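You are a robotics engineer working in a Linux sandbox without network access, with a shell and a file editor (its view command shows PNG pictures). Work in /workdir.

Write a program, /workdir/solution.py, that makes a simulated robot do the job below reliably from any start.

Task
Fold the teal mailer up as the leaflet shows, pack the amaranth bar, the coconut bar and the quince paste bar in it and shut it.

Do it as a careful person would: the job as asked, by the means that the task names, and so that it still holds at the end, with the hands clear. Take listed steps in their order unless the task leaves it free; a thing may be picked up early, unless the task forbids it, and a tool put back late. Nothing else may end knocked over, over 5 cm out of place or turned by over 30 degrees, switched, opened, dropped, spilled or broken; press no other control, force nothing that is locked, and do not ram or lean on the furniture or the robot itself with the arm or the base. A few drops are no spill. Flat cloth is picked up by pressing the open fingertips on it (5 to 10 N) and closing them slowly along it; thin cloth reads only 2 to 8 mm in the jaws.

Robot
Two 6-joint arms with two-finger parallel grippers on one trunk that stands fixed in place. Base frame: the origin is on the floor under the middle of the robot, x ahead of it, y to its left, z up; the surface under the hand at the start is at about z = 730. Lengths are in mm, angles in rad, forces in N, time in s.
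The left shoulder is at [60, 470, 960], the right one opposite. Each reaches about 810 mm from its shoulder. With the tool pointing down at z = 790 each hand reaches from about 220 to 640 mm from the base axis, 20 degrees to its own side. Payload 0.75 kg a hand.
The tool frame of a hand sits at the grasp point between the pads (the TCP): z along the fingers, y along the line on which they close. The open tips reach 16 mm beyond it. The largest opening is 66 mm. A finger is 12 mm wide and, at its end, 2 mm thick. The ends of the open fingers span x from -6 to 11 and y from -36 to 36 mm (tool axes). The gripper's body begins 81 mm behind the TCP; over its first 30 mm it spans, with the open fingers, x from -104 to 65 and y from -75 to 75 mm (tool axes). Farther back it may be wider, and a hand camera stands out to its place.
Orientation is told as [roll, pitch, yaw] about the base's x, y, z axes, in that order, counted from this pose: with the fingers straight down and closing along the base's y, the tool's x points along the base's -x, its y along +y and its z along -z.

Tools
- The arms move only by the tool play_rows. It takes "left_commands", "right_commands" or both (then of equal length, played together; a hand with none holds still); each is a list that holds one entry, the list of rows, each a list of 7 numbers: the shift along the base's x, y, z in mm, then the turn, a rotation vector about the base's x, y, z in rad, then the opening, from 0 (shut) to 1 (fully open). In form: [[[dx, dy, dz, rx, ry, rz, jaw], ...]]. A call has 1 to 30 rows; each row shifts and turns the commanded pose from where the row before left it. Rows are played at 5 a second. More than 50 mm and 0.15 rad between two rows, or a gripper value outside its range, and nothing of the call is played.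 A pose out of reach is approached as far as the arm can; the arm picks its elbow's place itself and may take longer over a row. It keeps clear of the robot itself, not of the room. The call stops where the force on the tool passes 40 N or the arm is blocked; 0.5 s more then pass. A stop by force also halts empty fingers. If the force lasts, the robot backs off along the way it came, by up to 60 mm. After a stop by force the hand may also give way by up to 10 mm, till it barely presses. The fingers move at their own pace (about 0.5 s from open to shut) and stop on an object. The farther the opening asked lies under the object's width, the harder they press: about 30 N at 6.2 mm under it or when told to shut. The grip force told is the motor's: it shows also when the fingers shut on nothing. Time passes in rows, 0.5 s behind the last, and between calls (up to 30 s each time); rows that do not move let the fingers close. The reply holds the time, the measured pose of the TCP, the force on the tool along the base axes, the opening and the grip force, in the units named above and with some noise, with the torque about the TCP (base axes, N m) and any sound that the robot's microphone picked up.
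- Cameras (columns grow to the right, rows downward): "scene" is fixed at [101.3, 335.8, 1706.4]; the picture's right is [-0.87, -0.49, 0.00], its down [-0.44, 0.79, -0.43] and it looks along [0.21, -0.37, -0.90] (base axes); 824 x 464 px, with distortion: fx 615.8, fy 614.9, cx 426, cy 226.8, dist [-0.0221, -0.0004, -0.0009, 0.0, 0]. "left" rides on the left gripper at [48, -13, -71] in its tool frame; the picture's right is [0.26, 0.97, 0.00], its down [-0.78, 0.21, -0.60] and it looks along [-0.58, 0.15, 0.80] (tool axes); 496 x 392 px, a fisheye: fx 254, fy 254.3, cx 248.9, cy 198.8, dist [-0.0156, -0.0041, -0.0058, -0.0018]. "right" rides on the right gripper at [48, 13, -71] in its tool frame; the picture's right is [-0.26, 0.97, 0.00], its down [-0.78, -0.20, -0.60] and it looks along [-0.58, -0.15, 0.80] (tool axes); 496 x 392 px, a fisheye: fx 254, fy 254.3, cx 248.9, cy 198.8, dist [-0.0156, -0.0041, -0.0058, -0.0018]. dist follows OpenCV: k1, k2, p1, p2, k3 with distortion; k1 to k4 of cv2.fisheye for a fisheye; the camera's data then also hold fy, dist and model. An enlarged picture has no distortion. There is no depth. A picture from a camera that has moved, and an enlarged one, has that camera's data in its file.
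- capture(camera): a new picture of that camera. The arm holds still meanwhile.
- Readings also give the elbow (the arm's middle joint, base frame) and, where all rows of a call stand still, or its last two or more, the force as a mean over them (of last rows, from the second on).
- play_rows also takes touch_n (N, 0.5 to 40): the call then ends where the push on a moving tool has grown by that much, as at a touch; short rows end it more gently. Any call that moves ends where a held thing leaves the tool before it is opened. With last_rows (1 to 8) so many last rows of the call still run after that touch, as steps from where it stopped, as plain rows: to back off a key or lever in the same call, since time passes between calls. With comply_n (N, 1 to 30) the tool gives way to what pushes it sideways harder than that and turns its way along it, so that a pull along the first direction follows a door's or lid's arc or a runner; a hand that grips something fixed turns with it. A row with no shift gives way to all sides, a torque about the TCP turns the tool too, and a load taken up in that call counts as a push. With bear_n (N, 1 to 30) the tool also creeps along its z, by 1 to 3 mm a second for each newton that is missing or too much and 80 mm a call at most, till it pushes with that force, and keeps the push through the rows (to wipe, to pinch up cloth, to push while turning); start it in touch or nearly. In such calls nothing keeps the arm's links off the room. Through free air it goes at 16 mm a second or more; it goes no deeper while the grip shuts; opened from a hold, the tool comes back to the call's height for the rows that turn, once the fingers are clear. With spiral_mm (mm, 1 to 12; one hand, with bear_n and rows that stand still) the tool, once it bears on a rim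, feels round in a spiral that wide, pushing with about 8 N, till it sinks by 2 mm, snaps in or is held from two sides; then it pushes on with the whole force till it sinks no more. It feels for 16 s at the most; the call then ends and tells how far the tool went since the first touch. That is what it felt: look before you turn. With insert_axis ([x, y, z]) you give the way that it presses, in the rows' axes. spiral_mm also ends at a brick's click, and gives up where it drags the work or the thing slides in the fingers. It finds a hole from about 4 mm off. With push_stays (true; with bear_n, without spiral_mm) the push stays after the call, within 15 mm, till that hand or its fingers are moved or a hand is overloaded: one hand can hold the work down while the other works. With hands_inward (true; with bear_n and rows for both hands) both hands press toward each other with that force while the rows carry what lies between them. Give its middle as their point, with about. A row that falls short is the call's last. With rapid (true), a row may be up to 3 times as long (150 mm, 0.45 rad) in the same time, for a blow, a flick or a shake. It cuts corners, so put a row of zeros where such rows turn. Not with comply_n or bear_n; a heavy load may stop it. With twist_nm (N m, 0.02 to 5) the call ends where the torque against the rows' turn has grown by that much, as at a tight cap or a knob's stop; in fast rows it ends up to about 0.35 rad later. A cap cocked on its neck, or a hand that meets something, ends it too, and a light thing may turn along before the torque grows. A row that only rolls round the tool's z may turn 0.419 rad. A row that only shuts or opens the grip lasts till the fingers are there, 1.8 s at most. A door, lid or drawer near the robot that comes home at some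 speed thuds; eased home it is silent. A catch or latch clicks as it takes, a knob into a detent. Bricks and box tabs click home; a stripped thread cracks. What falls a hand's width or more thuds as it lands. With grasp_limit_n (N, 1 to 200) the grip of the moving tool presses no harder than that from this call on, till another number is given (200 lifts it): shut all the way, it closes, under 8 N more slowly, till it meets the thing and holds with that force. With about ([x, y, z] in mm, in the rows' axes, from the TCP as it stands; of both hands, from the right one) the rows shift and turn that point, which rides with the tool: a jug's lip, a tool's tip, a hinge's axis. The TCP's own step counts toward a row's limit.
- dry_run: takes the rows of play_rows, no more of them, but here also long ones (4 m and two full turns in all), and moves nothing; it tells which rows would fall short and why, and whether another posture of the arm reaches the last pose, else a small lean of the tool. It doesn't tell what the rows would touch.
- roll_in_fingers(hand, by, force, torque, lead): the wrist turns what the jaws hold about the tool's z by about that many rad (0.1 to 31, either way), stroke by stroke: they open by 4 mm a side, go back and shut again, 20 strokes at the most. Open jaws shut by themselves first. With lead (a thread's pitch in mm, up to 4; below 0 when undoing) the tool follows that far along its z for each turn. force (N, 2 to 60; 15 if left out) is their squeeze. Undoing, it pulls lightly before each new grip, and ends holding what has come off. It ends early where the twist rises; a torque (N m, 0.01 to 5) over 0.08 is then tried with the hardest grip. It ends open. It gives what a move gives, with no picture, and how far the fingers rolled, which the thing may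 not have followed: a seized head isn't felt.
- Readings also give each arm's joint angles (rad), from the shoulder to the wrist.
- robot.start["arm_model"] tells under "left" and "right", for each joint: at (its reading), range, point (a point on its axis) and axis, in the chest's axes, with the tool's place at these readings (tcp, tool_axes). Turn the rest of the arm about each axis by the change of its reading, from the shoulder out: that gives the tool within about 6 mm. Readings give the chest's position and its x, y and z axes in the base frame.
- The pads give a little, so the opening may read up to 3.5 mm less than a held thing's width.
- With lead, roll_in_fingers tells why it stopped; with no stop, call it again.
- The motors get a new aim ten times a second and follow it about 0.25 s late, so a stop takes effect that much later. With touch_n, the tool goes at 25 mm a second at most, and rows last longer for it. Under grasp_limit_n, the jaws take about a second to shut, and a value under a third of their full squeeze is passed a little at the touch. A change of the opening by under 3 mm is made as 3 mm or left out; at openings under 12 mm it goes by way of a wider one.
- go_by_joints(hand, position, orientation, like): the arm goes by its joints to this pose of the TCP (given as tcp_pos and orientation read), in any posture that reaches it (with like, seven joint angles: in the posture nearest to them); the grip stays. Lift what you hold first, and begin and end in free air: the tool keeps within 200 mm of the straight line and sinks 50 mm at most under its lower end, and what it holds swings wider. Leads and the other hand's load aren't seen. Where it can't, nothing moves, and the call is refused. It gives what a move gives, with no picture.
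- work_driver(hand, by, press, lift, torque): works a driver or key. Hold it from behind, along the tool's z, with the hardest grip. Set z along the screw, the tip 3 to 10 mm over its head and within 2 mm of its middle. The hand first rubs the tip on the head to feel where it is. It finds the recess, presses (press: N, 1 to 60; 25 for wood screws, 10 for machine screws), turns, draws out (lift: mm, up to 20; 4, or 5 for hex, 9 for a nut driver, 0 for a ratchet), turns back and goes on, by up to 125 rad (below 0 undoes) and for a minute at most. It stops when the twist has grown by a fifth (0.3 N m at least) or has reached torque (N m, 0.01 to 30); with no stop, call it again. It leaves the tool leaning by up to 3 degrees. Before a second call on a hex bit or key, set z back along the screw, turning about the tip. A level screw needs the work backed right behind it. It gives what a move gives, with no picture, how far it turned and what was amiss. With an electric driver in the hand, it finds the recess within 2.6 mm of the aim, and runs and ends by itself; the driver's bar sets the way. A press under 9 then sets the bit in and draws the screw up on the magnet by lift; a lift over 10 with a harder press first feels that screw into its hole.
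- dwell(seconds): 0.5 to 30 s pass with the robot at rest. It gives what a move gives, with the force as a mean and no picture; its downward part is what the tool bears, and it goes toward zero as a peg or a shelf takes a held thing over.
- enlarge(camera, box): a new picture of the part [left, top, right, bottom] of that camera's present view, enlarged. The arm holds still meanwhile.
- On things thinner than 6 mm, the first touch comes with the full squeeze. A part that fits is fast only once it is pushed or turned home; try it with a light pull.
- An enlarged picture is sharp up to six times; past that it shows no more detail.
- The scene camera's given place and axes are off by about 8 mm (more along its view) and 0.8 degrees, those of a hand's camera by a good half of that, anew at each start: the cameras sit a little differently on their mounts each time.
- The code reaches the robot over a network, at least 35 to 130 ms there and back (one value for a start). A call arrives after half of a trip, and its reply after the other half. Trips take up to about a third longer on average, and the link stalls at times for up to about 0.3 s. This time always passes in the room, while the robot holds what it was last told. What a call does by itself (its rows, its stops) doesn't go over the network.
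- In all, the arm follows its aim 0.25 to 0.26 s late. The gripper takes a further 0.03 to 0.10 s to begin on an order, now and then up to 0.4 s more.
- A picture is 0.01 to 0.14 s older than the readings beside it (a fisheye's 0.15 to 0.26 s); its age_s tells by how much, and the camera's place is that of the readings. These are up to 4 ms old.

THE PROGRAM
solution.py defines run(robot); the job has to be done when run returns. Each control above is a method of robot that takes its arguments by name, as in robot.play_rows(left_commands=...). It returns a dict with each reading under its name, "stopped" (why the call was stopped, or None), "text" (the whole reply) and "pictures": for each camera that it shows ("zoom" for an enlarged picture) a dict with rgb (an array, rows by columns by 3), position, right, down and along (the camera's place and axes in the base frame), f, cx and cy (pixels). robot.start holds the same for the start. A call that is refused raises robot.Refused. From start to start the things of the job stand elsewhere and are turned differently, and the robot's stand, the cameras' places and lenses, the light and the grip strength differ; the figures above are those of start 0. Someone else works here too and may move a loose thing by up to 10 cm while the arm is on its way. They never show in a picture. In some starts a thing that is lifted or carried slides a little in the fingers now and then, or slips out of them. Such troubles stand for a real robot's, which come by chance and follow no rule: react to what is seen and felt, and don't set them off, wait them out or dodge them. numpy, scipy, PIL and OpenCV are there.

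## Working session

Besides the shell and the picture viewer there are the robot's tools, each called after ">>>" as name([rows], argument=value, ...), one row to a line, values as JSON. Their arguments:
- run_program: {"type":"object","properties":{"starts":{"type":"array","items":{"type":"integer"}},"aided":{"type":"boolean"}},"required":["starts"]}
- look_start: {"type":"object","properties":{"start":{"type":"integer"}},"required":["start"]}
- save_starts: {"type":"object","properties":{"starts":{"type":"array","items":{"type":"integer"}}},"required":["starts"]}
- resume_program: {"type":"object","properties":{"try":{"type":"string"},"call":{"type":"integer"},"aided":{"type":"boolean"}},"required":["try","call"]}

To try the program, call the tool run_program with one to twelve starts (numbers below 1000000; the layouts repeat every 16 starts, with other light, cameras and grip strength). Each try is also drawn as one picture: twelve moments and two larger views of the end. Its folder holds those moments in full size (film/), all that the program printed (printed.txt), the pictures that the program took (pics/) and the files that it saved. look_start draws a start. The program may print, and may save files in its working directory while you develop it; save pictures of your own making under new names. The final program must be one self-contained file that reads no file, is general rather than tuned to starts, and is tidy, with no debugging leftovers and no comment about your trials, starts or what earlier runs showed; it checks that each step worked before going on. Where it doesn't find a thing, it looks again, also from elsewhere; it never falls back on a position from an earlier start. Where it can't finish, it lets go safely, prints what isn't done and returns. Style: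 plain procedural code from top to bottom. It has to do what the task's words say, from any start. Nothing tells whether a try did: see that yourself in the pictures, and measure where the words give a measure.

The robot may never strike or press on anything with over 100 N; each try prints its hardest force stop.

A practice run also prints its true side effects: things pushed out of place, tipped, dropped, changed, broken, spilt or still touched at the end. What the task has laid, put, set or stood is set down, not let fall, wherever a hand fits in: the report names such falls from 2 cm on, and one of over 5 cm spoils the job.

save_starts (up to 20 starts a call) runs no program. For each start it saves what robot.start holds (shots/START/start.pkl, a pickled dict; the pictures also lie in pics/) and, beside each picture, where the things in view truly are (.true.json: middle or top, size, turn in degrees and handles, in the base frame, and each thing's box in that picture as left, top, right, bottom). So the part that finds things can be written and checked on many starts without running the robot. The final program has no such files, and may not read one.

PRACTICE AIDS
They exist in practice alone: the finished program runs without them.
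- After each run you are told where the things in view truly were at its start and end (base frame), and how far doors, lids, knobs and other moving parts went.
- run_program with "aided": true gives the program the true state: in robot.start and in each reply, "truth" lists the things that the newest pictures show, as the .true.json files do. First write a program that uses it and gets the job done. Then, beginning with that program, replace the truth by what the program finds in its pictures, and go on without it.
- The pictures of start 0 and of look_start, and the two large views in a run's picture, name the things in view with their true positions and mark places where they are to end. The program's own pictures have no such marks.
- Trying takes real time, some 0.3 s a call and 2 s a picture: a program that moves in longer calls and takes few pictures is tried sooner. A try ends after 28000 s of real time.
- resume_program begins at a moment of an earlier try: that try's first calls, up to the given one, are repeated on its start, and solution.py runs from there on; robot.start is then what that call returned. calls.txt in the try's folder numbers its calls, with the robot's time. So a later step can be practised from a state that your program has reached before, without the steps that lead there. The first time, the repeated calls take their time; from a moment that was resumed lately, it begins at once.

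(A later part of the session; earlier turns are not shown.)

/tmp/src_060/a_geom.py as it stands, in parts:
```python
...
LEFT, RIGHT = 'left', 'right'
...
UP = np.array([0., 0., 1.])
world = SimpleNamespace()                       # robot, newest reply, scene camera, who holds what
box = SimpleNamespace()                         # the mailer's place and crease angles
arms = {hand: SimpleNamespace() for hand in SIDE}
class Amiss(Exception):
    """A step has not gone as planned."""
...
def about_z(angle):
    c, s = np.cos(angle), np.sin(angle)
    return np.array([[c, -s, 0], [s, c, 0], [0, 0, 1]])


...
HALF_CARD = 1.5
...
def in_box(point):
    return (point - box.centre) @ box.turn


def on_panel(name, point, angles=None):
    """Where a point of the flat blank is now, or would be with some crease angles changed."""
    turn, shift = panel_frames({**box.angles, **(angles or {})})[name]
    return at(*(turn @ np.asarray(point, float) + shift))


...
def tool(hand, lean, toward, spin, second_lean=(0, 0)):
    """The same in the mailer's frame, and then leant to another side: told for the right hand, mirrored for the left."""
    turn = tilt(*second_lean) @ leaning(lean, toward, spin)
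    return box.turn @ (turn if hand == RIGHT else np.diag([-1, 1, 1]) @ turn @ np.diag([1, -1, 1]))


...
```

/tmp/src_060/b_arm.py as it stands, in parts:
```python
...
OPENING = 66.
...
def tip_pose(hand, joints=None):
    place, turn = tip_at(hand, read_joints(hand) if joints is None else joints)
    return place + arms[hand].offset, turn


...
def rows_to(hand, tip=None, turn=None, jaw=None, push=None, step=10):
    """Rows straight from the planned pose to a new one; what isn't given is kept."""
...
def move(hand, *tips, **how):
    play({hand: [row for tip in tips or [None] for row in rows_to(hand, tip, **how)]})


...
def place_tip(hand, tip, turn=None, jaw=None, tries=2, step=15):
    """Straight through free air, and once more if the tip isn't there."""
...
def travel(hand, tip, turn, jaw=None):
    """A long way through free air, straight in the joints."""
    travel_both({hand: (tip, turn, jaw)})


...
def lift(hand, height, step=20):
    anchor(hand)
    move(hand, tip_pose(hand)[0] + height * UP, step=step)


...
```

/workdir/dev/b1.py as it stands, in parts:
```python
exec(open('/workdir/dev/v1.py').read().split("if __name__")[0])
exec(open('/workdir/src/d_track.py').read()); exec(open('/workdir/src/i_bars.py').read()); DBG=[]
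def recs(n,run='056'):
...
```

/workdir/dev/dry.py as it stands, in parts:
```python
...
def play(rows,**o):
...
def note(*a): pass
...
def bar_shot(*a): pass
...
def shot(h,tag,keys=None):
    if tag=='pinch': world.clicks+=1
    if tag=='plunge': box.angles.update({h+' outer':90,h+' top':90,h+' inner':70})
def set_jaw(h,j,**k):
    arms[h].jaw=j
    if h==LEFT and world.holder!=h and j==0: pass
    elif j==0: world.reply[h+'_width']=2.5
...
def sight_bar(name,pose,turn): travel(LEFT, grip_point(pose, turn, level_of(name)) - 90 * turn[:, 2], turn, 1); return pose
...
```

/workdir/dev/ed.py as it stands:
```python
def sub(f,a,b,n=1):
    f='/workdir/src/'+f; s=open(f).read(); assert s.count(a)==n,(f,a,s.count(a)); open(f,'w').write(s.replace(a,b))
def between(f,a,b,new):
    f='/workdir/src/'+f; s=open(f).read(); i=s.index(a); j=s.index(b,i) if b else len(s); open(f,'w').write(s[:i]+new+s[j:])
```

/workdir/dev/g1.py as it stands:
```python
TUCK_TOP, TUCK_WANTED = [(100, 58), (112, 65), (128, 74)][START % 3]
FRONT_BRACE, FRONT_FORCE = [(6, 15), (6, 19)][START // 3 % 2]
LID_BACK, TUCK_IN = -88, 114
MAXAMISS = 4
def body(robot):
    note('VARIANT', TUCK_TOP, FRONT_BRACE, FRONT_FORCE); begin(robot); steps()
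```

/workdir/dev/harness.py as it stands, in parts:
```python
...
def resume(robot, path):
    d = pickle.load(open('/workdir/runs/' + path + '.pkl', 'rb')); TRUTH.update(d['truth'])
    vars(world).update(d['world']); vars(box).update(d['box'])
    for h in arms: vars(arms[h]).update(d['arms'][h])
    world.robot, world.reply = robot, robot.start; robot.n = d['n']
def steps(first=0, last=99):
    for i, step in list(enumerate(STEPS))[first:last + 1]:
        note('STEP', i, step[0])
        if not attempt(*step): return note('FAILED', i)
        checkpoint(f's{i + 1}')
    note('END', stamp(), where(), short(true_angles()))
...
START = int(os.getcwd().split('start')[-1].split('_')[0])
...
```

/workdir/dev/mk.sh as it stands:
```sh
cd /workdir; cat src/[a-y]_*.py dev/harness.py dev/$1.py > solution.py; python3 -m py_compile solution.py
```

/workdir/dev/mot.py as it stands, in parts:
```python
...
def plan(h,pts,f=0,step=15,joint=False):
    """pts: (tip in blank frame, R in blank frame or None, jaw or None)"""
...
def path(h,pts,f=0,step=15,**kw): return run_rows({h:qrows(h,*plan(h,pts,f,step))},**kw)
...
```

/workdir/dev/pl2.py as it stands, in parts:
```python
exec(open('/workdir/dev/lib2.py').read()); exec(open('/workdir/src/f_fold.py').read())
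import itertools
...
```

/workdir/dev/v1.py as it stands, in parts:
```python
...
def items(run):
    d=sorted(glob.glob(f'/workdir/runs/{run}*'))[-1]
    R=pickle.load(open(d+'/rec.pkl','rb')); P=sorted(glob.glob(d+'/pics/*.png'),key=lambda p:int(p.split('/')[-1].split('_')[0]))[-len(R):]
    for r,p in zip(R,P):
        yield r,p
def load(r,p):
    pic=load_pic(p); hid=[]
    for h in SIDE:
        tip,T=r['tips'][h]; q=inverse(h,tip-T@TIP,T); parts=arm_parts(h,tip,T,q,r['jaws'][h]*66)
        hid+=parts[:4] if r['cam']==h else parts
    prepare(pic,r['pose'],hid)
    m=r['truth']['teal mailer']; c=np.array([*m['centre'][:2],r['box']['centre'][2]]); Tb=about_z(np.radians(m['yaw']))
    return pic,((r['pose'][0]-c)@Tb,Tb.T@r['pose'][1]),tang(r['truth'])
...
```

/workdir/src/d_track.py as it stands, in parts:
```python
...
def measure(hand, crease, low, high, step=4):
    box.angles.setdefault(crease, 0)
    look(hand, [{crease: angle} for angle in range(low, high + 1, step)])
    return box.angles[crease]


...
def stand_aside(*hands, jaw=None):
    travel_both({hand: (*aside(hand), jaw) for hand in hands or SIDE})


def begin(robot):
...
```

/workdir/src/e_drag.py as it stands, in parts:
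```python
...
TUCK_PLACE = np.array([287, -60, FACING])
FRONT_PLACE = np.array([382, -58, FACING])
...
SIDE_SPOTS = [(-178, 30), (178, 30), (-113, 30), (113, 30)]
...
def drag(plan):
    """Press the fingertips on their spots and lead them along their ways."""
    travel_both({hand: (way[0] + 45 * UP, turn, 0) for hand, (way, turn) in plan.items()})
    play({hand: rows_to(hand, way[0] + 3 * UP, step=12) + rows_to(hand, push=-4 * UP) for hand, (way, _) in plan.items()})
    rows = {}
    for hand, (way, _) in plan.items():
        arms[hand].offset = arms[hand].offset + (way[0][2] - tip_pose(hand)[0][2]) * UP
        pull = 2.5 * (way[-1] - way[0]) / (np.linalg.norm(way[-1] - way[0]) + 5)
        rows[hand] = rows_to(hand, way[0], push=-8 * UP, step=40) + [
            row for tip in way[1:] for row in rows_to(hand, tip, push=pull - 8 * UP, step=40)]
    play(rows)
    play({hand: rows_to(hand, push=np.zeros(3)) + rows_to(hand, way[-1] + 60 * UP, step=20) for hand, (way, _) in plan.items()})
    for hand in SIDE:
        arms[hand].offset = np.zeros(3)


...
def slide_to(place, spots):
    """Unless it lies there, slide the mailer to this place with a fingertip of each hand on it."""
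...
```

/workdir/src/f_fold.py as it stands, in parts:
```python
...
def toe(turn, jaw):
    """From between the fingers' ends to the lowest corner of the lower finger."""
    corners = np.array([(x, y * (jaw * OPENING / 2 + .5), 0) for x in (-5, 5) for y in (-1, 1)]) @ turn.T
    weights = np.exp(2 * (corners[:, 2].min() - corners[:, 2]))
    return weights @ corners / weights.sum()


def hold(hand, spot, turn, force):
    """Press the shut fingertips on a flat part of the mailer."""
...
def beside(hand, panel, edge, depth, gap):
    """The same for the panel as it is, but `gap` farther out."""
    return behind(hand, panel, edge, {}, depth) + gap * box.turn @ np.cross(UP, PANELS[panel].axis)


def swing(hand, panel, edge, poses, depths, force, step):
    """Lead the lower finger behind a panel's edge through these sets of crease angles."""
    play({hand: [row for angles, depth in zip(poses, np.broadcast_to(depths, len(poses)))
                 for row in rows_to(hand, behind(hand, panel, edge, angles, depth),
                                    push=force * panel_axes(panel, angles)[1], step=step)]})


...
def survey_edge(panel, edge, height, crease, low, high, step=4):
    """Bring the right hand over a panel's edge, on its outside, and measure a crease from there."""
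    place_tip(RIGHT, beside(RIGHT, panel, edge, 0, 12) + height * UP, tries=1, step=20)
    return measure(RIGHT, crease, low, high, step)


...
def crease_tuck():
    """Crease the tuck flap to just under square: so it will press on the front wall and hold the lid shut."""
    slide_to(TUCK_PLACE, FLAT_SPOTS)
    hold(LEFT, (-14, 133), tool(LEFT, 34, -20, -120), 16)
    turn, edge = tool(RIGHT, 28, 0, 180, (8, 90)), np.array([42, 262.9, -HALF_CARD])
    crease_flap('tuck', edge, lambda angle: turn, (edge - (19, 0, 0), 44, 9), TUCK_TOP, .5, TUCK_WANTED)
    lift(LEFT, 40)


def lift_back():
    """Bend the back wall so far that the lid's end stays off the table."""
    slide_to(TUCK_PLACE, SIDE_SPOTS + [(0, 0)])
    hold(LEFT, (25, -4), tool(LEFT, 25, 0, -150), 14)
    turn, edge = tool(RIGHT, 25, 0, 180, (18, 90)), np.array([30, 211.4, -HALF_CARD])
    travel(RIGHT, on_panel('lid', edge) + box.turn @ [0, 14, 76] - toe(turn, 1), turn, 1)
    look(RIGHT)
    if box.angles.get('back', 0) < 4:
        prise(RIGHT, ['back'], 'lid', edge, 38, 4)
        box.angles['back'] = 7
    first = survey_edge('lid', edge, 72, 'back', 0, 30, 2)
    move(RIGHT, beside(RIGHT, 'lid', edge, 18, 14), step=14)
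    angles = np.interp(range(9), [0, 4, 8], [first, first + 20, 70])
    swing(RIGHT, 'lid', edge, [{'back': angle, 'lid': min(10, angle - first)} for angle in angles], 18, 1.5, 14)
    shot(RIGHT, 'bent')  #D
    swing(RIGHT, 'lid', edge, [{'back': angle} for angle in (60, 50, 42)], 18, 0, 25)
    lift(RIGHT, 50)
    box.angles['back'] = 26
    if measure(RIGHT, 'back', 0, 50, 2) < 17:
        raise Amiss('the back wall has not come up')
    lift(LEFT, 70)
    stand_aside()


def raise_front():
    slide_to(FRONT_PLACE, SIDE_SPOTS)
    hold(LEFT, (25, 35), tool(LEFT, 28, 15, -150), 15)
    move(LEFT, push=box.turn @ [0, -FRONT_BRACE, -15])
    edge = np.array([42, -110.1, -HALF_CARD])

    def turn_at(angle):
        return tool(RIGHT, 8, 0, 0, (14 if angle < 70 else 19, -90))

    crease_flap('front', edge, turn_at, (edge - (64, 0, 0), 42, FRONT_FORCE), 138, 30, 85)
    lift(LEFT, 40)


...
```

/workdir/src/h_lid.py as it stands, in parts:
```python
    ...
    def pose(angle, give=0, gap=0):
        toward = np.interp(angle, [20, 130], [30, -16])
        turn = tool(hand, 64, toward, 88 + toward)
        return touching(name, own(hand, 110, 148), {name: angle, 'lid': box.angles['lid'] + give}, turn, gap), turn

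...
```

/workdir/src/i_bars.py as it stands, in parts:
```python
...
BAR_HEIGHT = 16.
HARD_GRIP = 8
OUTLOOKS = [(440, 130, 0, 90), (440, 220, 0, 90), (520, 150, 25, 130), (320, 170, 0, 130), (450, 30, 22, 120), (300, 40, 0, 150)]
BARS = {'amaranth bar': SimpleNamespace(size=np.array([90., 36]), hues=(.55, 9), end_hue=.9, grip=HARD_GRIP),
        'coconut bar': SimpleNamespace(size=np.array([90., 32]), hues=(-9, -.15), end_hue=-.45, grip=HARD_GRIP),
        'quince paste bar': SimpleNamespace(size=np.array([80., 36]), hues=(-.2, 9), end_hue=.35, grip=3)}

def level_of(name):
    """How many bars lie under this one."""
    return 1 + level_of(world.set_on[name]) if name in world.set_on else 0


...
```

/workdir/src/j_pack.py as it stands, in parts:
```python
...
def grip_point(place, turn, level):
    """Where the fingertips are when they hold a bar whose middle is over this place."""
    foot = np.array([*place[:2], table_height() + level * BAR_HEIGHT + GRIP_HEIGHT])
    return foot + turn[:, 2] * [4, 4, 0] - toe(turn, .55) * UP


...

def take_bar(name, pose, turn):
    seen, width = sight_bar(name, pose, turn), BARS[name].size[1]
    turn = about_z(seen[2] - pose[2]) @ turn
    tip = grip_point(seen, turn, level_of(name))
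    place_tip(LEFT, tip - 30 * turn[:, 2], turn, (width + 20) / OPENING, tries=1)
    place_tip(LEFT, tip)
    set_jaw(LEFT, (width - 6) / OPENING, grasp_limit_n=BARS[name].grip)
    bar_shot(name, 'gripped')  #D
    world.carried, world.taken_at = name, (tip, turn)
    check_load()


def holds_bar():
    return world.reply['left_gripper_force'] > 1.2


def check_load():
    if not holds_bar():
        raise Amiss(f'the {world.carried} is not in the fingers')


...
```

```bash
cd /workdir; grep -n "CHECKPOINT s19" runs/061_start20/log.txt runs/061_start38/log.txt; python3 - <<'E'
import pickle,sys
sys.path.insert(0,'/workdir')
for r in ('061_start20','061_start38'):
    d=pickle.load(open(f'/workdir/runs/{r}/s19.pkl','rb'))
    print({k[12:]:t['now'] for k,t in d['truth'].items() if 'now' in t and ('lid' in k or 'tuck' in k or 'front wall' in k)}, {k:round(float(v)) for k,v in d['box']['angles'].items() if k in('lid','tuck','front','back')})
exec(open('/workdir/dev/ed.py').read())
between('f_fold.py',"def lift_back():","def raise_front():",'''def lift_back():
    """Bend the back wall so far that the lid's end stays off the table: at first by the tuck flap, then by the lid."""
    slide_to(TUCK_PLACE, SIDE_SPOTS + [(0, 0)])
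    hold(LEFT, (25, -4), tool(LEFT, 25, 0, -150), 14)
    turn = tool(RIGHT, 25, 0, 180, (18, 90))
    rim, edge = np.array([30, 262.9, -HALF_CARD]), np.array([30, 211.4, -HALF_CARD])
    travel(RIGHT, on_panel('tuck', rim) + box.turn @ [0, 12, 30] - toe(turn, 1), turn, 1)
    first, tuck = measure(RIGHT, 'back', 0, 30, 2), box.angles['tuck']
    if first < 8:
        move(RIGHT, beside(RIGHT, 'tuck', rim, 16, 8), step=14)
        swing(RIGHT, 'tuck', rim, [{'back': angle, 'lid': min(8, angle / 2), 'tuck': tuck + min(10, angle)}
                                   for angle in (0, 8, 16, 26, 36)], 16, 1.5, 12)
        shot(RIGHT, 'bent')  #D
        swing(RIGHT, 'tuck', rim - 4 * UP, [{'back': angle} for angle in (28, 18, 10)], 10, 0, 20)
        box.angles['back'] = 13
    first = survey_edge('lid', edge, 72, 'back', 0, 30, 2)
    if first + box.angles['tuck'] < 60 or first < 5:
        raise Amiss('the lid does not lift off the table')
    move(RIGHT, beside(RIGHT, 'lid', edge, 18, 14), step=14)
    angles = np.interp(range(9), [0, 4, 8], [first, first + 20, 70])
    swing(RIGHT, 'lid', edge, [{'back': angle, 'lid': min(10, angle - first)} for angle in angles], 18, 1.5, 14)
    shot(RIGHT, 'bent')  #D
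    swing(RIGHT, 'lid', edge, [{'back': angle} for angle in (60, 50, 42)], 18, 0, 25)
    lift(RIGHT, 50)
    box.angles['back'] = 26
    if measure(RIGHT, 'back', 0, 50, 2) < 17:
        raise Amiss('the back wall has not come up')
    lift(LEFT, 70)
    stand_aside()


''')
sub('e_drag.py',"""        pull = 2.5 * (way[-1] - way[0]) / (np.linalg.norm(way[-1] - way[0]) + 5)
        rows[hand] = rows_to(hand, way[0], push=-8 * UP, step=40) + [
            row for tip in way[1:] for row in rows_to(hand, tip, push=pull - 8 * UP, step=40)]
    play(rows)
""","""        steps = np.diff(way, axis=0)
        pulls = DRAG_PULL * steps / (np.linalg.norm(steps, axis=1)[:, None] + 2 / len(steps))
        rows[hand] = rows_to(hand, way[0], push=-DRAG_PRESS * UP, step=40) + [
            row for tip, pull in zip(way[1:], pulls) for row in rows_to(hand, tip, push=pull - DRAG_PRESS * UP, step=40)]
    play(rows)
    for hand, (way, _) in plan.items(): note('   drag', hand[0], 'way', np.round(way[-1] - way[0])[:2], 'lag', np.round(tip_pose(hand)[0] - way[-1]), 'F', np.round(world.reply[hand + '_ft_force']), 'spot', np.round(in_box(way[0])[:2]))  #D
""")
E
cat dev/ed.py
```

```text
runs/061_start20/log.txt:158:CHECKPOINT s19 after call 459 clock 906.6
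runs/061_start38/log.txt:153:CHECKPOINT s19 after call 451 clock 879.7
{'front wall': 89.6, 'left lid wing': 94.9, 'lid': -47.1, 'right lid wing': 93.9, 'tuck flap': 75.0} {'tuck': 74, 'back': 88, 'front': 90, 'lid': -46}
{'front wall': 89.0, 'left lid wing': 92.9, 'lid': -46.8, 'right lid wing': 95.9, 'tuck flap': 77.5} {'tuck': 77, 'back': 89, 'front': 90, 'lid': -48}
def sub(f,a,b,n=1):
    f='/workdir/src/'+f; s=open(f).read(); assert s.count(a)==n,(f,a,s.count(a)); open(f,'w').write(s.replace(a,b))
def between(f,a,b,new):
    f='/workdir/src/'+f; s=open(f).read(); i=s.index(a); j=s.index(b,i) if b else len(s); open(f,'w').write(s[:i]+new+s[j:])
```

```bash
cd /workdir; python3 - <<'E'
exec(open('/workdir/dev/ed.py').read())
sub('i_bars.py',"HARD_GRIP = 8\n","")
sub('i_bars.py',", grip=HARD_GRIP","",2)
sub('i_bars.py',", grip=3","")
between('j_pack.py',"def take_bar(","def holds_bar",'''def take_bar(name, pose, turn):
    seen, width = sight_bar(name, pose, turn), BARS[name].size[1]
    turn = about_z(seen[2] - pose[2]) @ turn
    tip = grip_point(seen, turn, level_of(name))
    place_tip(LEFT, tip - 30 * turn[:, 2], turn, (width + 20) / OPENING, tries=1)
    place_tip(LEFT, tip)
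    world.carried, world.taken_at = name, (tip, turn)
    for _ in range(3):
        set_jaw(LEFT, (width - SQUEEZE) / OPENING, grasp_limit_n=BAR_GRIP)
        if world.reply['left_width'] < width:
            break
    bar_shot(name, 'gripped')  #D
    check_load()


''')
open('dev/g1.py','w').write('''TUCK_TOP, TUCK_WANTED = [(100, 58), (112, 65), (128, 74)][START % 3]
FRONT_BRACE, FRONT_FORCE = [(6, 15), (6, 19)][START // 3 % 2]
DRAG_PRESS, DRAG_PULL = {26: (8, 4.5), 30: (12, 6), 42: (12, 6), 44: (8, 4.5), 46: (6, 3.5)}.get(START, (8, 4))
SQUEEZE, BAR_GRIP = (16, 16) if START == 44 else (5, 8)
LID_BACK, TUCK_IN = -88, 114
MAXAMISS = 1
def body(robot):
    if robot.start['clock'] > 5:
        resume(robot, '061_start20/s19'); steps(22, 22); return
    note('VARIANT', TUCK_TOP, FRONT_BRACE, FRONT_FORCE, DRAG_PRESS, DRAG_PULL); begin(robot); steps(0, 3); slide_to(FRONT_PLACE, SIDE_SPOTS)
''')
s=open('dev/g1.py').read().replace("MAXAMISS = 1","MAXAMISS = 0 if START == 20 else 1"); open('dev/g1.py','w').write(s)
E
sh dev/mk.sh g1; for s in 15 17; do S=$s python3 dev/dry.py 3 2>&1 | grep -E "!!|^3" | cut -c1-150; done
```

```text
!! 3 lift the lid off the table [10 -8  4] a place is out of the right arm's reach ['lift_back:1108', 'travel:379']
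3 l L1105 hold>travel body (86, 'rail/left back ear') fing (49, 'back') hand 55 low 88 plat 39 q2 0.85 q5 0.44 q46 1.9
3 l L1105 hold>place_tip>move body (61, 'housing/left inner') fing (6, 'floor') hand 99 low 64 plat 11 q2 0.76 q5 0.41 q46 1.9
3 l L1105 hold>touch_down body (55, 'housing/left inner') fing (1, 'floor') hand 99 low 58 plat 9 q2 0.79 q5 0.41 q46 1.9
3 r L1108 travel body (99, '') fing (26, 'tuck') hand 99 low 99 plat 99 q2 1.14 q5 1.09 q46 2.1
3 r L1111 move body (67, 'rail/tuck') fing (6, 'tuck') hand 99 low 84 plat 99 q2 1.14 q5 1.19 q46 2.1
3 r L1112 swing body (65, 'rail/tuck') fing (-1, 'tuck') hand 71 low 84 plat 99 q2 1.10 q5 1.17 q46 2.1
3 r L1115 swing body (96, 'rail/tuck') fing (19, 'tuck') hand 78 low 99 plat 99 q2 1.01 q5 1.19 q46 2.1
3 r L1117 survey_edge>place_tip>move body (75, 'rail/tuck') fing (3, 'tuck') hand 99 low 99 plat 99 q2 0.98 q5 1.23 q46 2.1
3 r L1120 move body (19, 'rail/tuck') fing (-2, 'tuck') hand 99 low 73 plat 99 q2 1.03 q5 1.09 q46 2.1
3 r L1122 swing body (15, 'rail/tuck') fing (-9, 'tuck') hand 47 low 73 plat 99 q2 0.98 q5 1.03 q46 2.1
3 r L1124 swing body (68, 'rail/tuck') fing (42, 'tuck') hand 48 low 99 plat 99 q2 0.75 q5 1.05 q46 2.1
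3 r L1125 lift>move body (83, 'rail/tuck') fing (54, 'tuck') hand 66 low 99 plat 99 q2 0.72 q5 1.12 q46 2.1
3 l L1129 lift>move body (70, 'housing/left back ear') fing (17, 'floor') hand 59 low 75 plat 10 q2 0.74 q5 0.44 q46 2.0
3 l L1130 stand_aside body (99, '') fing (84, 'floor') hand 99 low 99 plat 46 q2 0.58 q5 0.62 q46 1.9
3 r L1130 stand_aside body (99, '') fing (39, 'tuck') hand 99 low 99 plat 99 q2 0.62 q5 1.20 q46 2.0
3 l L1105 hold>travel body (86, 'rail/left back ear') fing (49, 'back') hand 52 low 88 plat 39 q2 0.85 q5 0.44 q46 1.9
3 l L1105 hold>place_tip>move body (61, 'housing/left inner') fing (6, 'floor') hand 99 low 64 plat 11 q2 0.76 q5 0.41 q46 1.9
3 l L1105 hold>touch_down body (55, 'housing/left inner') fing (1, 'floor') hand 99 low 58 plat 9 q2 0.79 q5 0.41 q46 1.9
3 r L1108 travel body (99, '') fing (30, 'tuck') hand 99 low 99 plat 99 q2 1.11 q5 1.08 q46 2.1
3 r L1111 move body (68, 'rail/tuck') fing (6, 'tuck') hand 99 low 90 plat 99 q2 1.11 q5 1.16 q46 2.1
3 r L1112 swing body (66, 'rail/tuck') fing (0, 'tuck') hand 63 low 90 plat 99 q2 1.07 q5 1.14 q46 2.1
3 r L1115 swing body (95, 'rail/tuck') fing (18, 'tuck') hand 69 low 99 plat 99 q2 1.00 q5 1.16 q46 2.1
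3 r L1117 survey_edge>place_tip>move body (83, 'rail/tuck') fing (8, 'tuck') hand 99 low 99 plat 99 q2 0.98 q5 1.22 q46 2.1
3 r L1120 move body (21, 'rail/tuck') fing (8, 'tuck') hand 99 low 73 plat 99 q2 1.07 q5 1.09 q46 2.1
3 r L1122 swing body (17, 'rail/tuck') fing (-7, 'tuck') hand 47 low 73 plat 99 q2 1.04 q5 1.03 q46 2.1
3 r L1124 swing body (68, 'rail/tuck') fing (29, 'tuck') hand 48 low 99 plat 99 q2 0.77 q5 1.05 q46 2.1
3 r L1125 lift>move body (83, 'rail/tuck') fing (41, 'tuck') hand 66 low 99 plat 99 q2 0.75 q5 1.12 q46 2.1
3 l L1129 lift>move body (70, 'housing/left back ear') fing (17, 'floor') hand 59 low 75 plat 10 q2 0.75 q5 0.44 q46 2.0
3 l L1130 stand_aside body (99, '') fing (84, 'floor') hand 99 low 99 plat 46 q2 0.59 q5 0.62 q46 1.9
3 r L1130 stand_aside body (99, '') fing (30, 'tuck') hand 99 low 99 plat 99 q2 0.65 q5 1.20 q46 2.0
```

```bash
cd /workdir; python3 - <<'E'
exec(open('/workdir/dev/ed.py').read())
between('f_fold.py',"    turn = tool(RIGHT, 25, 0, 180, (18, 90))\n    rim","    angles = np.interp(range(9)",'''    turn = tool(RIGHT, 28, 0, 180, (8, 90))
    rim, edge = np.array([38, 262.9, -HALF_CARD]), np.array([30, 211.4, -HALF_CARD])
    travel(RIGHT, on_panel('tuck', rim) + box.turn @ [0, 12, 30] - toe(turn, 1), turn, 1)
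    first = measure(RIGHT, 'back', 0, 30, 2)
    if first < 8:
        move(RIGHT, beside(RIGHT, 'tuck', rim, 16, 8), step=14)
        swing(RIGHT, 'tuck', rim, [{'back': angle, 'lid': min(8, angle / 2), 'tuck': box.angles['tuck'] + min(10, angle)}
                                   for angle in (0, 8, 16, 26, 36)], 16, 1.5, 12)
        shot(RIGHT, 'bent')  #D
        swing(RIGHT, 'tuck', rim - 4 * UP, [{'back': angle} for angle in (28, 18, 10)], 10, 0, 20)
        box.angles['back'] = 13
        first = survey_edge('tuck', rim, 30, 'back', 0, 30, 2)
    if first < 5:
        raise Amiss('the lid does not lift off the table')
    move(RIGHT, beside(RIGHT, 'tuck', rim, 16, 10), step=14)
    arms[RIGHT].turn = tool(RIGHT, 25, 0, 180, (18, 90))
    move(RIGHT, beside(RIGHT, 'lid', edge, 18, 14), step=14)
''')
E
sh dev/mk.sh g1; for s in 15 17; do S=$s python3 dev/dry.py 3 2>&1 | grep -E "!!|^3 r" | cut -c1-150; done
```

```text
3 r L1108 travel body (99, '') fing (30, 'tuck') hand 99 low 99 plat 99 q2 0.94 q5 1.01 q46 1.9
3 r L1111 move body (69, 'rail/tuck') fing (7, 'tuck') hand 99 low 76 plat 99 q2 0.99 q5 0.91 q46 1.9
3 r L1112 swing body (68, 'rail/tuck') fing (-2, 'tuck') hand 70 low 76 plat 99 q2 0.96 q5 0.89 q46 2.0
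3 r L1115 swing body (99, '') fing (19, 'tuck') hand 77 low 99 plat 99 q2 0.88 q5 0.94 q46 2.0
3 r L1117 survey_edge>place_tip>move body (80, 'rail/tuck') fing (8, 'tuck') hand 99 low 99 plat 99 q2 0.86 q5 0.97 q46 2.0
3 r L1120 move body (70, 'rail/tuck') fing (9, 'tuck') hand 99 low 99 plat 99 q2 0.88 q5 0.95 q46 2.0
3 r L1122 move body (19, 'rail/tuck') fing (11, 'tuck') hand 99 low 73 plat 99 q2 1.07 q5 0.98 q46 2.0
3 r L1124 swing body (15, 'rail/tuck') fing (-9, 'tuck') hand 47 low 73 plat 99 q2 1.04 q5 1.03 q46 2.1
3 r L1126 swing body (68, 'rail/tuck') fing (42, 'tuck') hand 48 low 99 plat 99 q2 0.77 q5 1.05 q46 2.1
3 r L1127 lift>move body (83, 'rail/tuck') fing (54, 'tuck') hand 66 low 99 plat 99 q2 0.75 q5 1.12 q46 2.1
3 r L1132 stand_aside body (99, '') fing (39, 'tuck') hand 99 low 99 plat 99 q2 0.65 q5 1.20 q46 2.0
3 r L1108 travel body (99, '') fing (31, 'tuck') hand 99 low 99 plat 99 q2 0.88 q5 0.98 q46 1.9
3 r L1111 move body (69, 'rail/tuck') fing (7, 'tuck') hand 99 low 82 plat 99 q2 0.93 q5 0.89 q46 1.9
3 r L1112 swing body (68, 'rail/tuck') fing (0, 'tuck') hand 63 low 82 plat 99 q2 0.91 q5 0.87 q46 2.0
3 r L1115 swing body (98, 'rail/tuck') fing (18, 'tuck') hand 69 low 99 plat 99 q2 0.83 q5 0.91 q46 2.0
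3 r L1117 survey_edge>place_tip>move body (82, 'rail/tuck') fing (9, 'tuck') hand 99 low 99 plat 99 q2 0.81 q5 0.95 q46 2.0
3 r L1120 move body (70, 'rail/tuck') fing (10, 'tuck') hand 99 low 99 plat 99 q2 0.83 q5 0.92 q46 2.0
3 r L1122 move body (21, 'rail/tuck') fing (10, 'lid') hand 99 low 73 plat 99 q2 1.07 q5 0.96 q46 2.0
3 r L1124 swing body (17, 'rail/tuck') fing (-7, 'tuck') hand 47 low 73 plat 99 q2 1.04 q5 1.03 q46 2.1
3 r L1126 swing body (68, 'rail/tuck') fing (29, 'tuck') hand 48 low 99 plat 99 q2 0.77 q5 1.05 q46 2.1
3 r L1127 lift>move body (83, 'rail/tuck') fing (41, 'tuck') hand 66 low 99 plat 99 q2 0.75 q5 1.12 q46 2.1
3 r L1132 stand_aside body (99, '') fing (30, 'tuck') hand 99 low 99 plat 99 q2 0.65 q5 1.20 q46 2.0
```

>>> run_program(starts=[26,30,42,44], aided=true)

```text
start 26: the program ran to its end; ended at 238 s after 157 calls; force stops 0; side effects: gift box is still touched; picture: runs/062_start26/film.png
truly, at the start (base frame, mm): teal mailer middle [424.0, -62.0, 731.0], turned 160.0 degrees; amaranth bar middle [550.0, 112.0, 738.0], turned -71.0 degrees; teal mailer inside top [423.0, -66.0, 733.0], turned 160.0 degrees; coconut bar middle [402.0, 129.0, 738.0], turned 141.0 degrees; quince paste bar middle [631.0, 82.0, 738.0], turned 107.0 degrees; teal mailer right front ear middle [356.0, 48.0, 731.0], turned to -0.0 degrees (shut 90.0, open 0.0); teal mailer front wall middle [452.0, 13.0, 731.0], turned to 0.0 degrees (shut 90.0, open 0.0); teal mailer right outer wall middle [318.0, -23.0, 731.0], turned to -0.0 degrees (shut 90.0, open 0.0); teal mailer right wall top middle [288.0, -12.0, 731.0], turned to -0.0 degrees (shut 90.0, open 0.0); teal mailer right inner wall middle [258.0, -1.0, 731.0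], turned to -0.0 degrees (shut 90.0, open 0.0); teal mailer right back ear middle [301.0, -102.0, 731.0], turned to 0.0 degrees (shut 90.0, open 0.0); teal mailer right lid wing middle [281.0, -181.0, 731.0], turned to 0.0 degrees (shut 90.0, open 0.0); teal mailer back wall middle [397.0, -139.0, 731.0], turned to -0.0 degrees (shut 90.0, open 0.0); teal mailer left front ear middle [548.0, -23.0, 731.0], turned to -0.0 degrees (shut 90.0, open 0.0); teal mailer lid middle [369.0, -213.0, 731.0], turned to -0.0 degrees (shut 90.0, open 0.0); teal mailer tuck flap middle [343.0, -284.0, 731.0], turned to -0.0 degrees (shut 90.0, open 0.0)
truly, at the end (base frame, mm): teal mailer middle [277.0, -50.0, 731.0], turned -92.0 degrees; amaranth bar middle [629.0, 86.0, 754.0], turned -73.0 degrees; teal mailer inside top [281.0, -50.0, 733.0], turned -92.0 degrees; coconut bar middle [482.0, 161.0, 738.0], turned 172.0 degrees; quince paste bar middle [631.0, 82.0, 738.0], turned 107.0 degrees; teal mailer left outer wall middle [280.0, 63.0, 732.0], turned to 0.1 degrees (shut 90.0, open 0.0); teal mailer front wall middle [196.0, -47.0, 732.0], turned to 0.0 degrees (shut 90.0, open 0.0); teal mailer back wall middle [358.0, -52.0, 732.0], turned to 0.5 degrees (shut 90.0, open 0.0); teal mailer left front ear middle [200.0, 55.0, 732.0], turned to 0.0 degrees (shut 90.0, open 0.0); teal mailer left back ear middle [359.0, 50.0, 732.0], turned to 0.0 degrees (shut 90.0, open 0.0); teal mailer left wall top middle [281.0, 96.0, 732.0], turned to -0.0 degrees (shut 90.0, open 0.0); teal mailer tuck flap middle [496.0, -57.0, 756.0], turned to 69.7 degrees (shut 90.0, open 0.0); teal mailer right outer wall middle [273.0, -163.0, 732.0], turned to 0.0 degrees (shut 90.0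, open 0.0); teal mailer left inner wall middle [282.0, 128.0, 732.0], turned to 0.0 degrees (shut 90.0, open 0.0); teal mailer lid middle [437.0, -55.0, 732.0], turned to -0.7 degrees (shut 90.0, open 0.0); teal mailer right lid wing middle [434.0, -148.0, 732.0], turned to 0.1 degrees (shut 90.0, open 0.0)
truly, parts that move: teal mailer right front ear turns from 90 (shut) to 0 (open) degrees: -0 at the start, -0 to -0 on the way, 0 at the end; teal mailer front wall turns from 90 (shut) to 0 (open) degrees: 0 at the start, 0 to 0 on the way, 0 at the end; teal mailer right outer wall turns from 90 (shut) to 0 (open) degrees: -0 at the start, -0 to -0 on the way, 0 at the end; teal mailer right wall top turns from 90 (shut) to 0 (open) degrees: -0 at the start, -0 to -0 on the way, -0 at the end; teal mailer right inner wall turns from 90 (shut) to 0 (open) degrees: -0 at the start, -0 to -0 on the way, 0 at the end; teal mailer right back ear turns from 90 (shut) to 0 (open) degrees: 0 at the start, 0 to 0.1 on the way, 0.1 at the end; teal mailer right lid wing turns from 90 (shut) to 0 (open) degrees: 0 at the start, 0 to 0.1 on the way, 0.1 at the end; teal mailer back wall turns from 90 (shut) to 0 (open) degrees: -0 at the start, -0 to 0.5 on the way, 0.5 at the end
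lift the lid off the table: the lid does not lift off the table
lift the lid off the table: the lid does not lift off the table

start 30: the program ran to its end; ended at 227 s after 149 calls; force stops 0; side effects: gift box is still touched; picture: runs/062_start30/film.png
truly, at the start (base frame, mm): teal mailer middle [438.0, -93.0, 731.0], turned -130.0 degrees; amaranth bar middle [334.0, 78.0, 738.0], turned -100.0 degrees; teal mailer inside top [441.0, -96.0, 733.0], turned -130.0 degrees; coconut bar middle [259.0, 122.0, 738.0], turned 108.0 degrees; quince paste bar middle [597.0, 139.0, 738.0], turned 160.0 degrees; teal mailer right front ear middle [311.0, -120.0, 731.0], turned to -0.0 degrees (shut 90.0, open 0.0); teal mailer right outer wall middle [365.0, -180.0, 731.0], turned to -0.0 degrees (shut 90.0, open 0.0); teal mailer right wall top middle [344.0, -205.0, 731.0], turned to -0.0 degrees (shut 90.0, open 0.0); teal mailer front wall middle [376.0, -41.0, 731.0], turned to 0.0 degrees (shut 90.0, open 0.0); teal mailer right inner wall middle [323.0, -229.0, 731.0], turned to -0.0 degrees (shut 90.0, open 0.0); teal mailer right back ear middle [433.0, -223.0, 731.0], turned to 0.0 degrees (shut 90.0, open 0.0); teal mailer back wall middle [500.0, -146.0, 731.0], turned to -0.0 degrees (shut 90.0, open 0.0); teal mailer left front ear middle [443.0, 36.0, 731.0], turned to -0.0 degrees (shut 90.0, open 0.0); teal mailer left outer wall middle [511.0, -7.0, 731.0], turned to -0.0 degrees (shut 90.0, open 0.0); teal mailer right lid wing middle [500.0, -268.0, 731.0], turned to 0.0 degrees (shut 90.0, open 0.0); teal mailer lid middle [561.0, -197.0, 731.0], turned to -0.0 degrees (shut 90.0, open 0.0)
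truly, at the end (base frame, mm): teal mailer middle [275.0, -48.0, 731.0], turned -92.0 degrees; amaranth bar middle [498.0, 181.0, 753.0], turned -19.0 degrees; teal mailer inside top [279.0, -48.0, 733.0], turned -92.0 degrees; coconut bar middle [490.0, 184.0, 769.0], turned 161.0 degrees; quince paste bar middle [504.0, 180.0, 738.0], turned 160.0 degrees; teal mailer left outer wall middle [278.0, 65.0, 732.0], turned to 0.0 degrees (shut 90.0, open 0.0); teal mailer front wall middle [194.0, -45.0, 732.0], turned to 0.0 degrees (shut 90.0, open 0.0); teal mailer back wall middle [356.0, -51.0, 731.0], turned to -0.0 degrees (shut 90.0, open 0.0); teal mailer left front ear middle [199.0, 57.0, 732.0], turned to 0.0 degrees (shut 90.0, open 0.0); teal mailer left back ear middle [358.0, 52.0, 732.0], turned to 0.0 degrees (shut 90.0, open 0.0); teal mailer left wall top middle [280.0, 98.0, 732.0], turned to -0.0 degrees (shut 90.0, open 0.0); teal mailer tuck flap middle [497.0, -55.0, 755.0], turned to 60.9 degrees (shut 90.0, open 0.0); teal mailer right outer wall middle [271.0, -161.0, 732.0], turned to 0.0 degrees (shut 90.0, open 0.0); teal mailer lid middle [435.0, -53.0, 732.0], turned to 0.6 degrees (shut 90.0, open 0.0); teal mailer left inner wall middle [281.0, 130.0, 732.0], turned to 0.0 degrees (shut 90.0, open 0.0); teal mailer right lid wing middle [432.0, -147.0, 732.0], turned to 0.0 degrees (shut 90.0, open 0.0)
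truly, parts that move: teal mailer right front ear turns from 90 (shut) to 0 (open) degrees: -0 at the start, -0 to -0 on the way, 0 at the end; teal mailer right outer wall turns from 90 (shut) to 0 (open) degrees: -0 at the start, -0 to -0 on the way, 0 at the end; teal mailer right wall top turns from 90 (shut) to 0 (open) degrees: -0 at the start, -0.1 to -0 on the way, -0.1 at the end; teal mailer front wall turns from 90 (shut) to 0 (open) degrees: 0 at the start, 0 to 0 on the way, 0 at the end; teal mailer right inner wall turns from 90 (shut) to 0 (open) degrees: -0 at the start, -0 to 0.1 on the way, 0.1 at the end; teal mailer right back ear turns from 90 (shut) to 0 (open) degrees: 0 at the start, 0 to 0.1 on the way, 0.1 at the end; teal mailer back wall turns from 90 (shut) to 0 (open) degrees: -0 at the start, -0 to -0 on the way, -0 at the end; teal mailer left front ear turns from 90 (shut) to 0 (open) degrees: -0 at the start, -0 to -0 on the way, 0 at the end
make room on the table: a move was cut short (out of reach)
lift the lid off the table: the lid does not lift off the table

start 42: the program ran to its end; ended at 259 s after 165 calls; force stops 0; side effects: gift box is still touched; picture: runs/062_start42/film.png
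truly, at the start (base frame, mm): teal mailer middle [424.0, -62.0, 731.0], turned 160.0 degrees; amaranth bar middle [550.0, 112.0, 738.0], turned -71.0 degrees; teal mailer inside top [423.0, -66.0, 733.0], turned 160.0 degrees; coconut bar middle [402.0, 129.0, 738.0], turned 141.0 degrees; quince paste bar middle [631.0, 82.0, 738.0], turned 107.0 degrees; teal mailer right back ear middle [301.0, -102.0, 731.0], turned to 0.0 degrees (shut 90.0, open 0.0); teal mailer back wall middle [397.0, -138.0, 731.0], turned to -0.0 degrees (shut 90.0, open 0.0); teal mailer right outer wall middle [318.0, -23.0, 731.0], turned to -0.0 degrees (shut 90.0, open 0.0); teal mailer right lid wing middle [281.0, -181.0, 731.0], turned to 0.0 degrees (shut 90.0, open 0.0); teal mailer right wall top middle [288.0, -12.0, 731.0], turned to -0.0 degrees (shut 90.0, open 0.0); teal mailer lid middle [369.0, -213.0, 731.0], turned to -0.0 degrees (shut 90.0, open 0.0); teal mailer right inner wall middle [258.0, -1.0, 731.0], turned to -0.0 degrees (shut 90.0, open 0.0); teal mailer right front ear middle [356.0, 48.0, 731.0], turned to -0.0 degrees (shut 90.0, open 0.0); teal mailer front wall middle [452.0, 14.0, 731.0], turned to 0.0 degrees (shut 90.0, open 0.0); teal mailer left back ear middle [493.0, -172.0, 731.0], turned to 0.0 degrees (shut 90.0, open 0.0); teal mailer tuck flap middle [343.0, -284.0, 731.0], turned to -0.0 degrees (shut 90.0, open 0.0)
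truly, at the end (base frame, mm): teal mailer middle [283.0, -56.0, 731.0], turned -88.0 degrees; amaranth bar middle [535.0, 151.0, 738.0], turned 1.0 degrees; teal mailer inside top [287.0, -56.0, 733.0], turned -88.0 degrees; coconut bar middle [533.0, 152.0, 754.0], turned -179.0 degrees; quince paste bar middle [631.0, 82.0, 738.0], turned 107.0 degrees; teal mailer left outer wall middle [280.0, 57.0, 732.0], turned to 0.0 degrees (shut 90.0, open 0.0); teal mailer front wall middle [203.0, -58.0, 732.0], turned to 0.0 degrees (shut 90.0, open 0.0); teal mailer back wall middle [365.0, -53.0, 733.0], turned to 2.4 degrees (shut 90.0, open 0.0); teal mailer left front ear middle [201.0, 44.0, 732.0], turned to 0.0 degrees (shut 90.0, open 0.0); teal mailer left back ear middle [360.0, 49.0, 733.0], turned to 0.0 degrees (shut 90.0, open 0.0); teal mailer left wall top middle [279.0, 90.0, 732.0], turned to -0.1 degrees (shut 90.0, open 0.0); teal mailer tuck flap middle [505.0, -50.0, 761.0], turned to 61.7 degrees (shut 90.0, open 0.0); teal mailer lid middle [444.0, -51.0, 736.0], turned to 0.0 degrees (shut 90.0, open 0.0); teal mailer right lid wing middle [447.0, -145.0, 736.0], turned to 0.1 degrees (shut 90.0, open 0.0); teal mailer left inner wall middle [279.0, 122.0, 732.0], turned to 0.0 degrees (shut 90.0, open 0.0); teal mailer right outer wall middle [287.0, -169.0, 732.0], turned to 0.0 degrees (shut 90.0, open 0.0)
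truly, parts that move: teal mailer right back ear turns from 90 (shut) to 0 (open) degrees: 0 at the start, 0 to 0.1 on the way, 0.1 at the end; teal mailer back wall turns from 90 (shut) to 0 (open) degrees: -0 at the start, -0 to 2.4 on the way, 2.4 at the end; teal mailer right outer wall turns from 90 (shut) to 0 (open) degrees: -0 at the start, -0 to -0 on the way, 0 at the end; teal mailer right lid wing turns from 90 (shut) to 0 (open) degrees: 0 at the start, 0 to 0.1 on the way, 0.1 at the end; teal mailer right wall top turns from 90 (shut) to 0 (open) degrees: -0 at the start, -0.1 to -0 on the way, -0 at the end; teal mailer lid turns from 90 (shut) to 0 (open) degrees: -0 at the start, -0 to -0 on the way, 0 at the end; teal mailer right inner wall turns from 90 (shut) to 0 (open) degrees: -0 at the start, -0 to 0.1 on the way, 0 at the end; teal mailer right front ear turns from 90 (shut) to 0 (open) degrees: -0 at the start, -0 to -0 on the way, 0 at the end
make room on the table: a move was cut short (stopped in row 3 (left hand): the held thing left the tool; the commanded pose is now the measured one)
lift the lid off the table: the lid does not lift off the table

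start 44: the program ran to its end; ended at 212 s after 141 calls; force stops 0; side effects: gift ate broken; gift box is still touched; picture: runs/062_start44/film.png
truly, at the start (base frame, mm): teal mailer middle [313.0, -87.0, 731.0], turned -76.0 degrees; amaranth bar middle [416.0, 150.0, 738.0], turned 25.0 degrees; teal mailer inside top [317.0, -86.0, 733.0], turned -76.0 degrees; coconut bar middle [271.0, 211.0, 738.0], turned -177.0 degrees; quince paste bar middle [523.0, 119.0, 738.0], turned -54.0 degrees; teal mailer right outer wall middle [341.0, -197.0, 731.0], turned to -0.0 degrees (shut 90.0, open 0.0); teal mailer right back ear middle [415.0, -167.0, 731.0], turned to 0.0 degrees (shut 90.0, open 0.0); teal mailer back wall middle [392.0, -67.0, 731.0], turned to -0.0 degrees (shut 90.0, open 0.0); teal mailer right wall top middle [349.0, -229.0, 731.0], turned to -0.0 degrees (shut 90.0, open 0.0); teal mailer right front ear middle [261.0, -206.0, 731.0], turned to -0.0 degrees (shut 90.0, open 0.0); teal mailer front wall middle [235.0, -107.0, 731.0], turned to 0.0 degrees (shut 90.0, open 0.0); teal mailer right inner wall middle [357.0, -260.0, 731.0], turned to -0.0 degrees (shut 90.0, open 0.0); teal mailer left inner wall middle [270.0, 85.0, 731.0], turned to -0.0 degrees (shut 90.0, open 0.0); teal mailer right lid wing middle [492.0, -139.0, 731.0], turned to 0.0 degrees (shut 90.0, open 0.0); teal mailer lid middle [469.0, -48.0, 731.0], turned to -0.0 degrees (shut 90.0, open 0.0); teal mailer left outer wall middle [286.0, 22.0, 731.0], turned to -0.0 degrees (shut 90.0, open 0.0)
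truly, at the end (base frame, mm): teal mailer middle [283.0, -50.0, 731.0], turned -90.0 degrees; amaranth bar middle [566.0, 246.0, 738.0], turned 2.0 degrees; teal mailer inside top [287.0, -50.0, 733.0], turned -90.0 degrees; coconut bar middle [271.0, 211.0, 738.0], turned -177.0 degrees; quince paste bar middle [669.0, 248.0, 738.0], turned 0.0 degrees; teal mailer left outer wall middle [283.0, 63.0, 732.0], turned to 0.0 degrees (shut 90.0, open 0.0); teal mailer front wall middle [202.0, -50.0, 732.0], turned to 0.0 degrees (shut 90.0, open 0.0); teal mailer back wall middle [364.0, -50.0, 732.0], turned to 0.6 degrees (shut 90.0, open 0.0); teal mailer left front ear middle [203.0, 53.0, 732.0], turned to 0.0 degrees (shut 90.0, open 0.0); teal mailer left back ear middle [362.0, 52.0, 732.0], turned to 0.0 degrees (shut 90.0, open 0.0); teal mailer left wall top middle [283.0, 96.0, 732.0], turned to -0.1 degrees (shut 90.0, open 0.0); teal mailer tuck flap middle [502.0, -50.0, 756.0], turned to 68.7 degrees (shut 90.0, open 0.0); teal mailer left inner wall middle [283.0, 128.0, 732.0], turned to 0.1 degrees (shut 90.0, open 0.0); teal mailer right outer wall middle [283.0, -163.0, 732.0], turned to 0.0 degrees (shut 90.0, open 0.0); teal mailer lid middle [443.0, -50.0, 732.0], turned to -1.0 degrees (shut 90.0, open 0.0); teal mailer right lid wing middle [443.0, -144.0, 732.0], turned to 0.3 degrees (shut 90.0, open 0.0)
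truly, parts that move: teal mailer right outer wall turns from 90 (shut) to 0 (open) degrees: -0 at the start, -0 to -0 on the way, 0 at the end; teal mailer right back ear turns from 90 (shut) to 0 (open) degrees: 0 at the start, 0 to 0.1 on the way, 0.1 at the end; teal mailer back wall turns from 90 (shut) to 0 (open) degrees: -0 at the start, -0 to 0.6 on the way, 0.6 at the end; teal mailer right wall top turns from 90 (shut) to 0 (open) degrees: -0 at the start, -0 to -0 on the way, -0 at the end; teal mailer right front ear turns from 90 (shut) to 0 (open) degrees: -0 at the start, -0 to -0 on the way, 0 at the end; teal mailer front wall turns from 90 (shut) to 0 (open) degrees: 0 at the start, 0 to 0 on the way, 0 at the end; teal mailer right inner wall turns from 90 (shut) to 0 (open) degrees: -0 at the start, -0 to -0 on the way, 0 at the end; teal mailer left inner wall turns from 90 (shut) to 0 (open) degrees: -0 at the start, -0 to 0.1 on the way, 0.1 at the end
lift the lid off the table: the lid does not lift off the table
lift the lid off the table: the lid does not lift off the table
```

>>> resume_program(try="061_start20", call=459, aided=true)

```text
start 20: the program ran to its end; ended at 999 s after 44 calls; force stops 0; side effects: none; picture: runs/063_start20/film.png
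truly, at the start (base frame, mm): teal mailer middle [347.0, -99.0, 731.0], turned -66.0 degrees; amaranth bar middle [437.0, 149.0, 738.0], turned -96.0 degrees; teal mailer inside top [350.0, -97.0, 733.0], turned -66.0 degrees; coconut bar middle [350.0, 193.0, 738.0], turned 164.0 degrees; quince paste bar middle [604.0, 192.0, 738.0], turned -162.0 degrees; teal mailer front wall middle [273.0, -131.0, 731.0], turned to 0.0 degrees (shut 90.0, open 0.0); teal mailer back wall middle [421.0, -66.0, 731.0], turned to -0.0 degrees (shut 90.0, open 0.0); teal mailer right outer wall middle [392.0, -202.0, 731.0], turned to -0.0 degrees (shut 90.0, open 0.0); teal mailer right front ear middle [315.0, -225.0, 731.0], turned to -0.0 degrees (shut 90.0, open 0.0); teal mailer left outer wall middle [301.0, 5.0, 731.0], turned to -0.0 degrees (shut 90.0, open 0.0); teal mailer left front ear middle [233.0, -37.0, 731.0], turned to -0.0 degrees (shut 90.0, open 0.0); teal mailer right back ear middle [461.0, -160.0, 731.0], turned to 0.0 degrees (shut 90.0, open 0.0); teal mailer right wall top middle [406.0, -232.0, 731.0], turned to -0.0 degrees (shut 90.0, open 0.0); teal mailer left back ear middle [378.0, 27.0, 731.0], turned to 0.0 degrees (shut 90.0, open 0.0); teal mailer left wall top middle [288.0, 35.0, 731.0], turned to -0.0 degrees (shut 90.0, open 0.0); teal mailer right inner wall middle [419.0, -261.0, 731.0], turned to -0.0 degrees (shut 90.0, open 0.0)
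truly, at the end (base frame, mm): teal mailer middle [381.0, -33.0, 731.0], turned -90.0 degrees; amaranth bar middle [531.0, 128.0, 738.0], turned -90.0 degrees; teal mailer inside top [385.0, -33.0, 733.0], turned -90.0 degrees; coconut bar middle [469.0, 148.0, 738.0], turned 90.0 degrees; quince paste bar middle [604.0, 192.0, 738.0], turned -162.0 degrees; folded t-shirt middle [383.0, -435.0, 761.0], turned -89.0 degrees; folded t-shirt middle [375.0, -443.0, 740.0], turned -91.0 degrees; teal mailer right wall top middle [381.0, -113.0, 791.0], turned to 82.7 degrees (shut 90.0, open 0.0); teal mailer left wall top middle [381.0, 47.0, 790.0], turned to 92.4 degrees (shut 90.0, open 0.0); teal mailer right outer wall middle [381.0, -117.0, 761.0], turned to 89.6 degrees (shut 90.0, open 0.0); teal mailer right front ear middle [351.0, -113.0, 760.0], turned to 89.4 degrees (shut 90.0, open 0.0); teal mailer right inner wall middle [381.0, -110.0, 763.0], turned to 96.6 degrees (shut 90.0, open 0.0); teal mailer right lid wing middle [382.0, -104.0, 767.0], turned to 93.8 degrees (shut 90.0, open 0.0); teal mailer left outer wall middle [381.0, 50.0, 761.0], turned to 89.5 degrees (shut 90.0, open 0.0); teal mailer right back ear middle [409.0, -113.0, 759.0], turned to 89.5 degrees (shut 90.0, open 0.0); teal mailer left inner wall middle [381.0, 43.0, 762.0], turned to 86.9 degrees (shut 90.0, open 0.0)
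truly, parts that move: teal mailer front wall turns from 90 (shut) to 0 (open) degrees: 0 at the start, 0 to 140.6 on the way, 89.2 at the end; teal mailer back wall turns from 90 (shut) to 0 (open) degrees: -0 at the start, -0 to 91.3 on the way, 91.2 at the end; teal mailer right outer wall turns from 90 (shut) to 0 (open) degrees: -0 at the start, -0 to 90.5 on the way, 89.6 at the end; teal mailer right front ear turns from 90 (shut) to 0 (open) degrees: -0 at the start, -12.1 to 144.4 on the way, 89.4 at the end; teal mailer left outer wall turns from 90 (shut) to 0 (open) degrees: -0 at the start, -0 to 90.7 on the way, 89.5 at the end; teal mailer left front ear turns from 90 (shut) to 0 (open) degrees: -0 at the start, -12.1 to 157.4 on the way, 89.4 at the end; teal mailer right back ear turns from 90 (shut) to 0 (open) degrees: 0 at the start, -1 to 152.9 on the way, 89.5 at the end; teal mailer right wall top turns from 90 (shut) to 0 (open) degrees: -0 at the start, -0.1 to 98.4 on the way, 82.7 at the end
```

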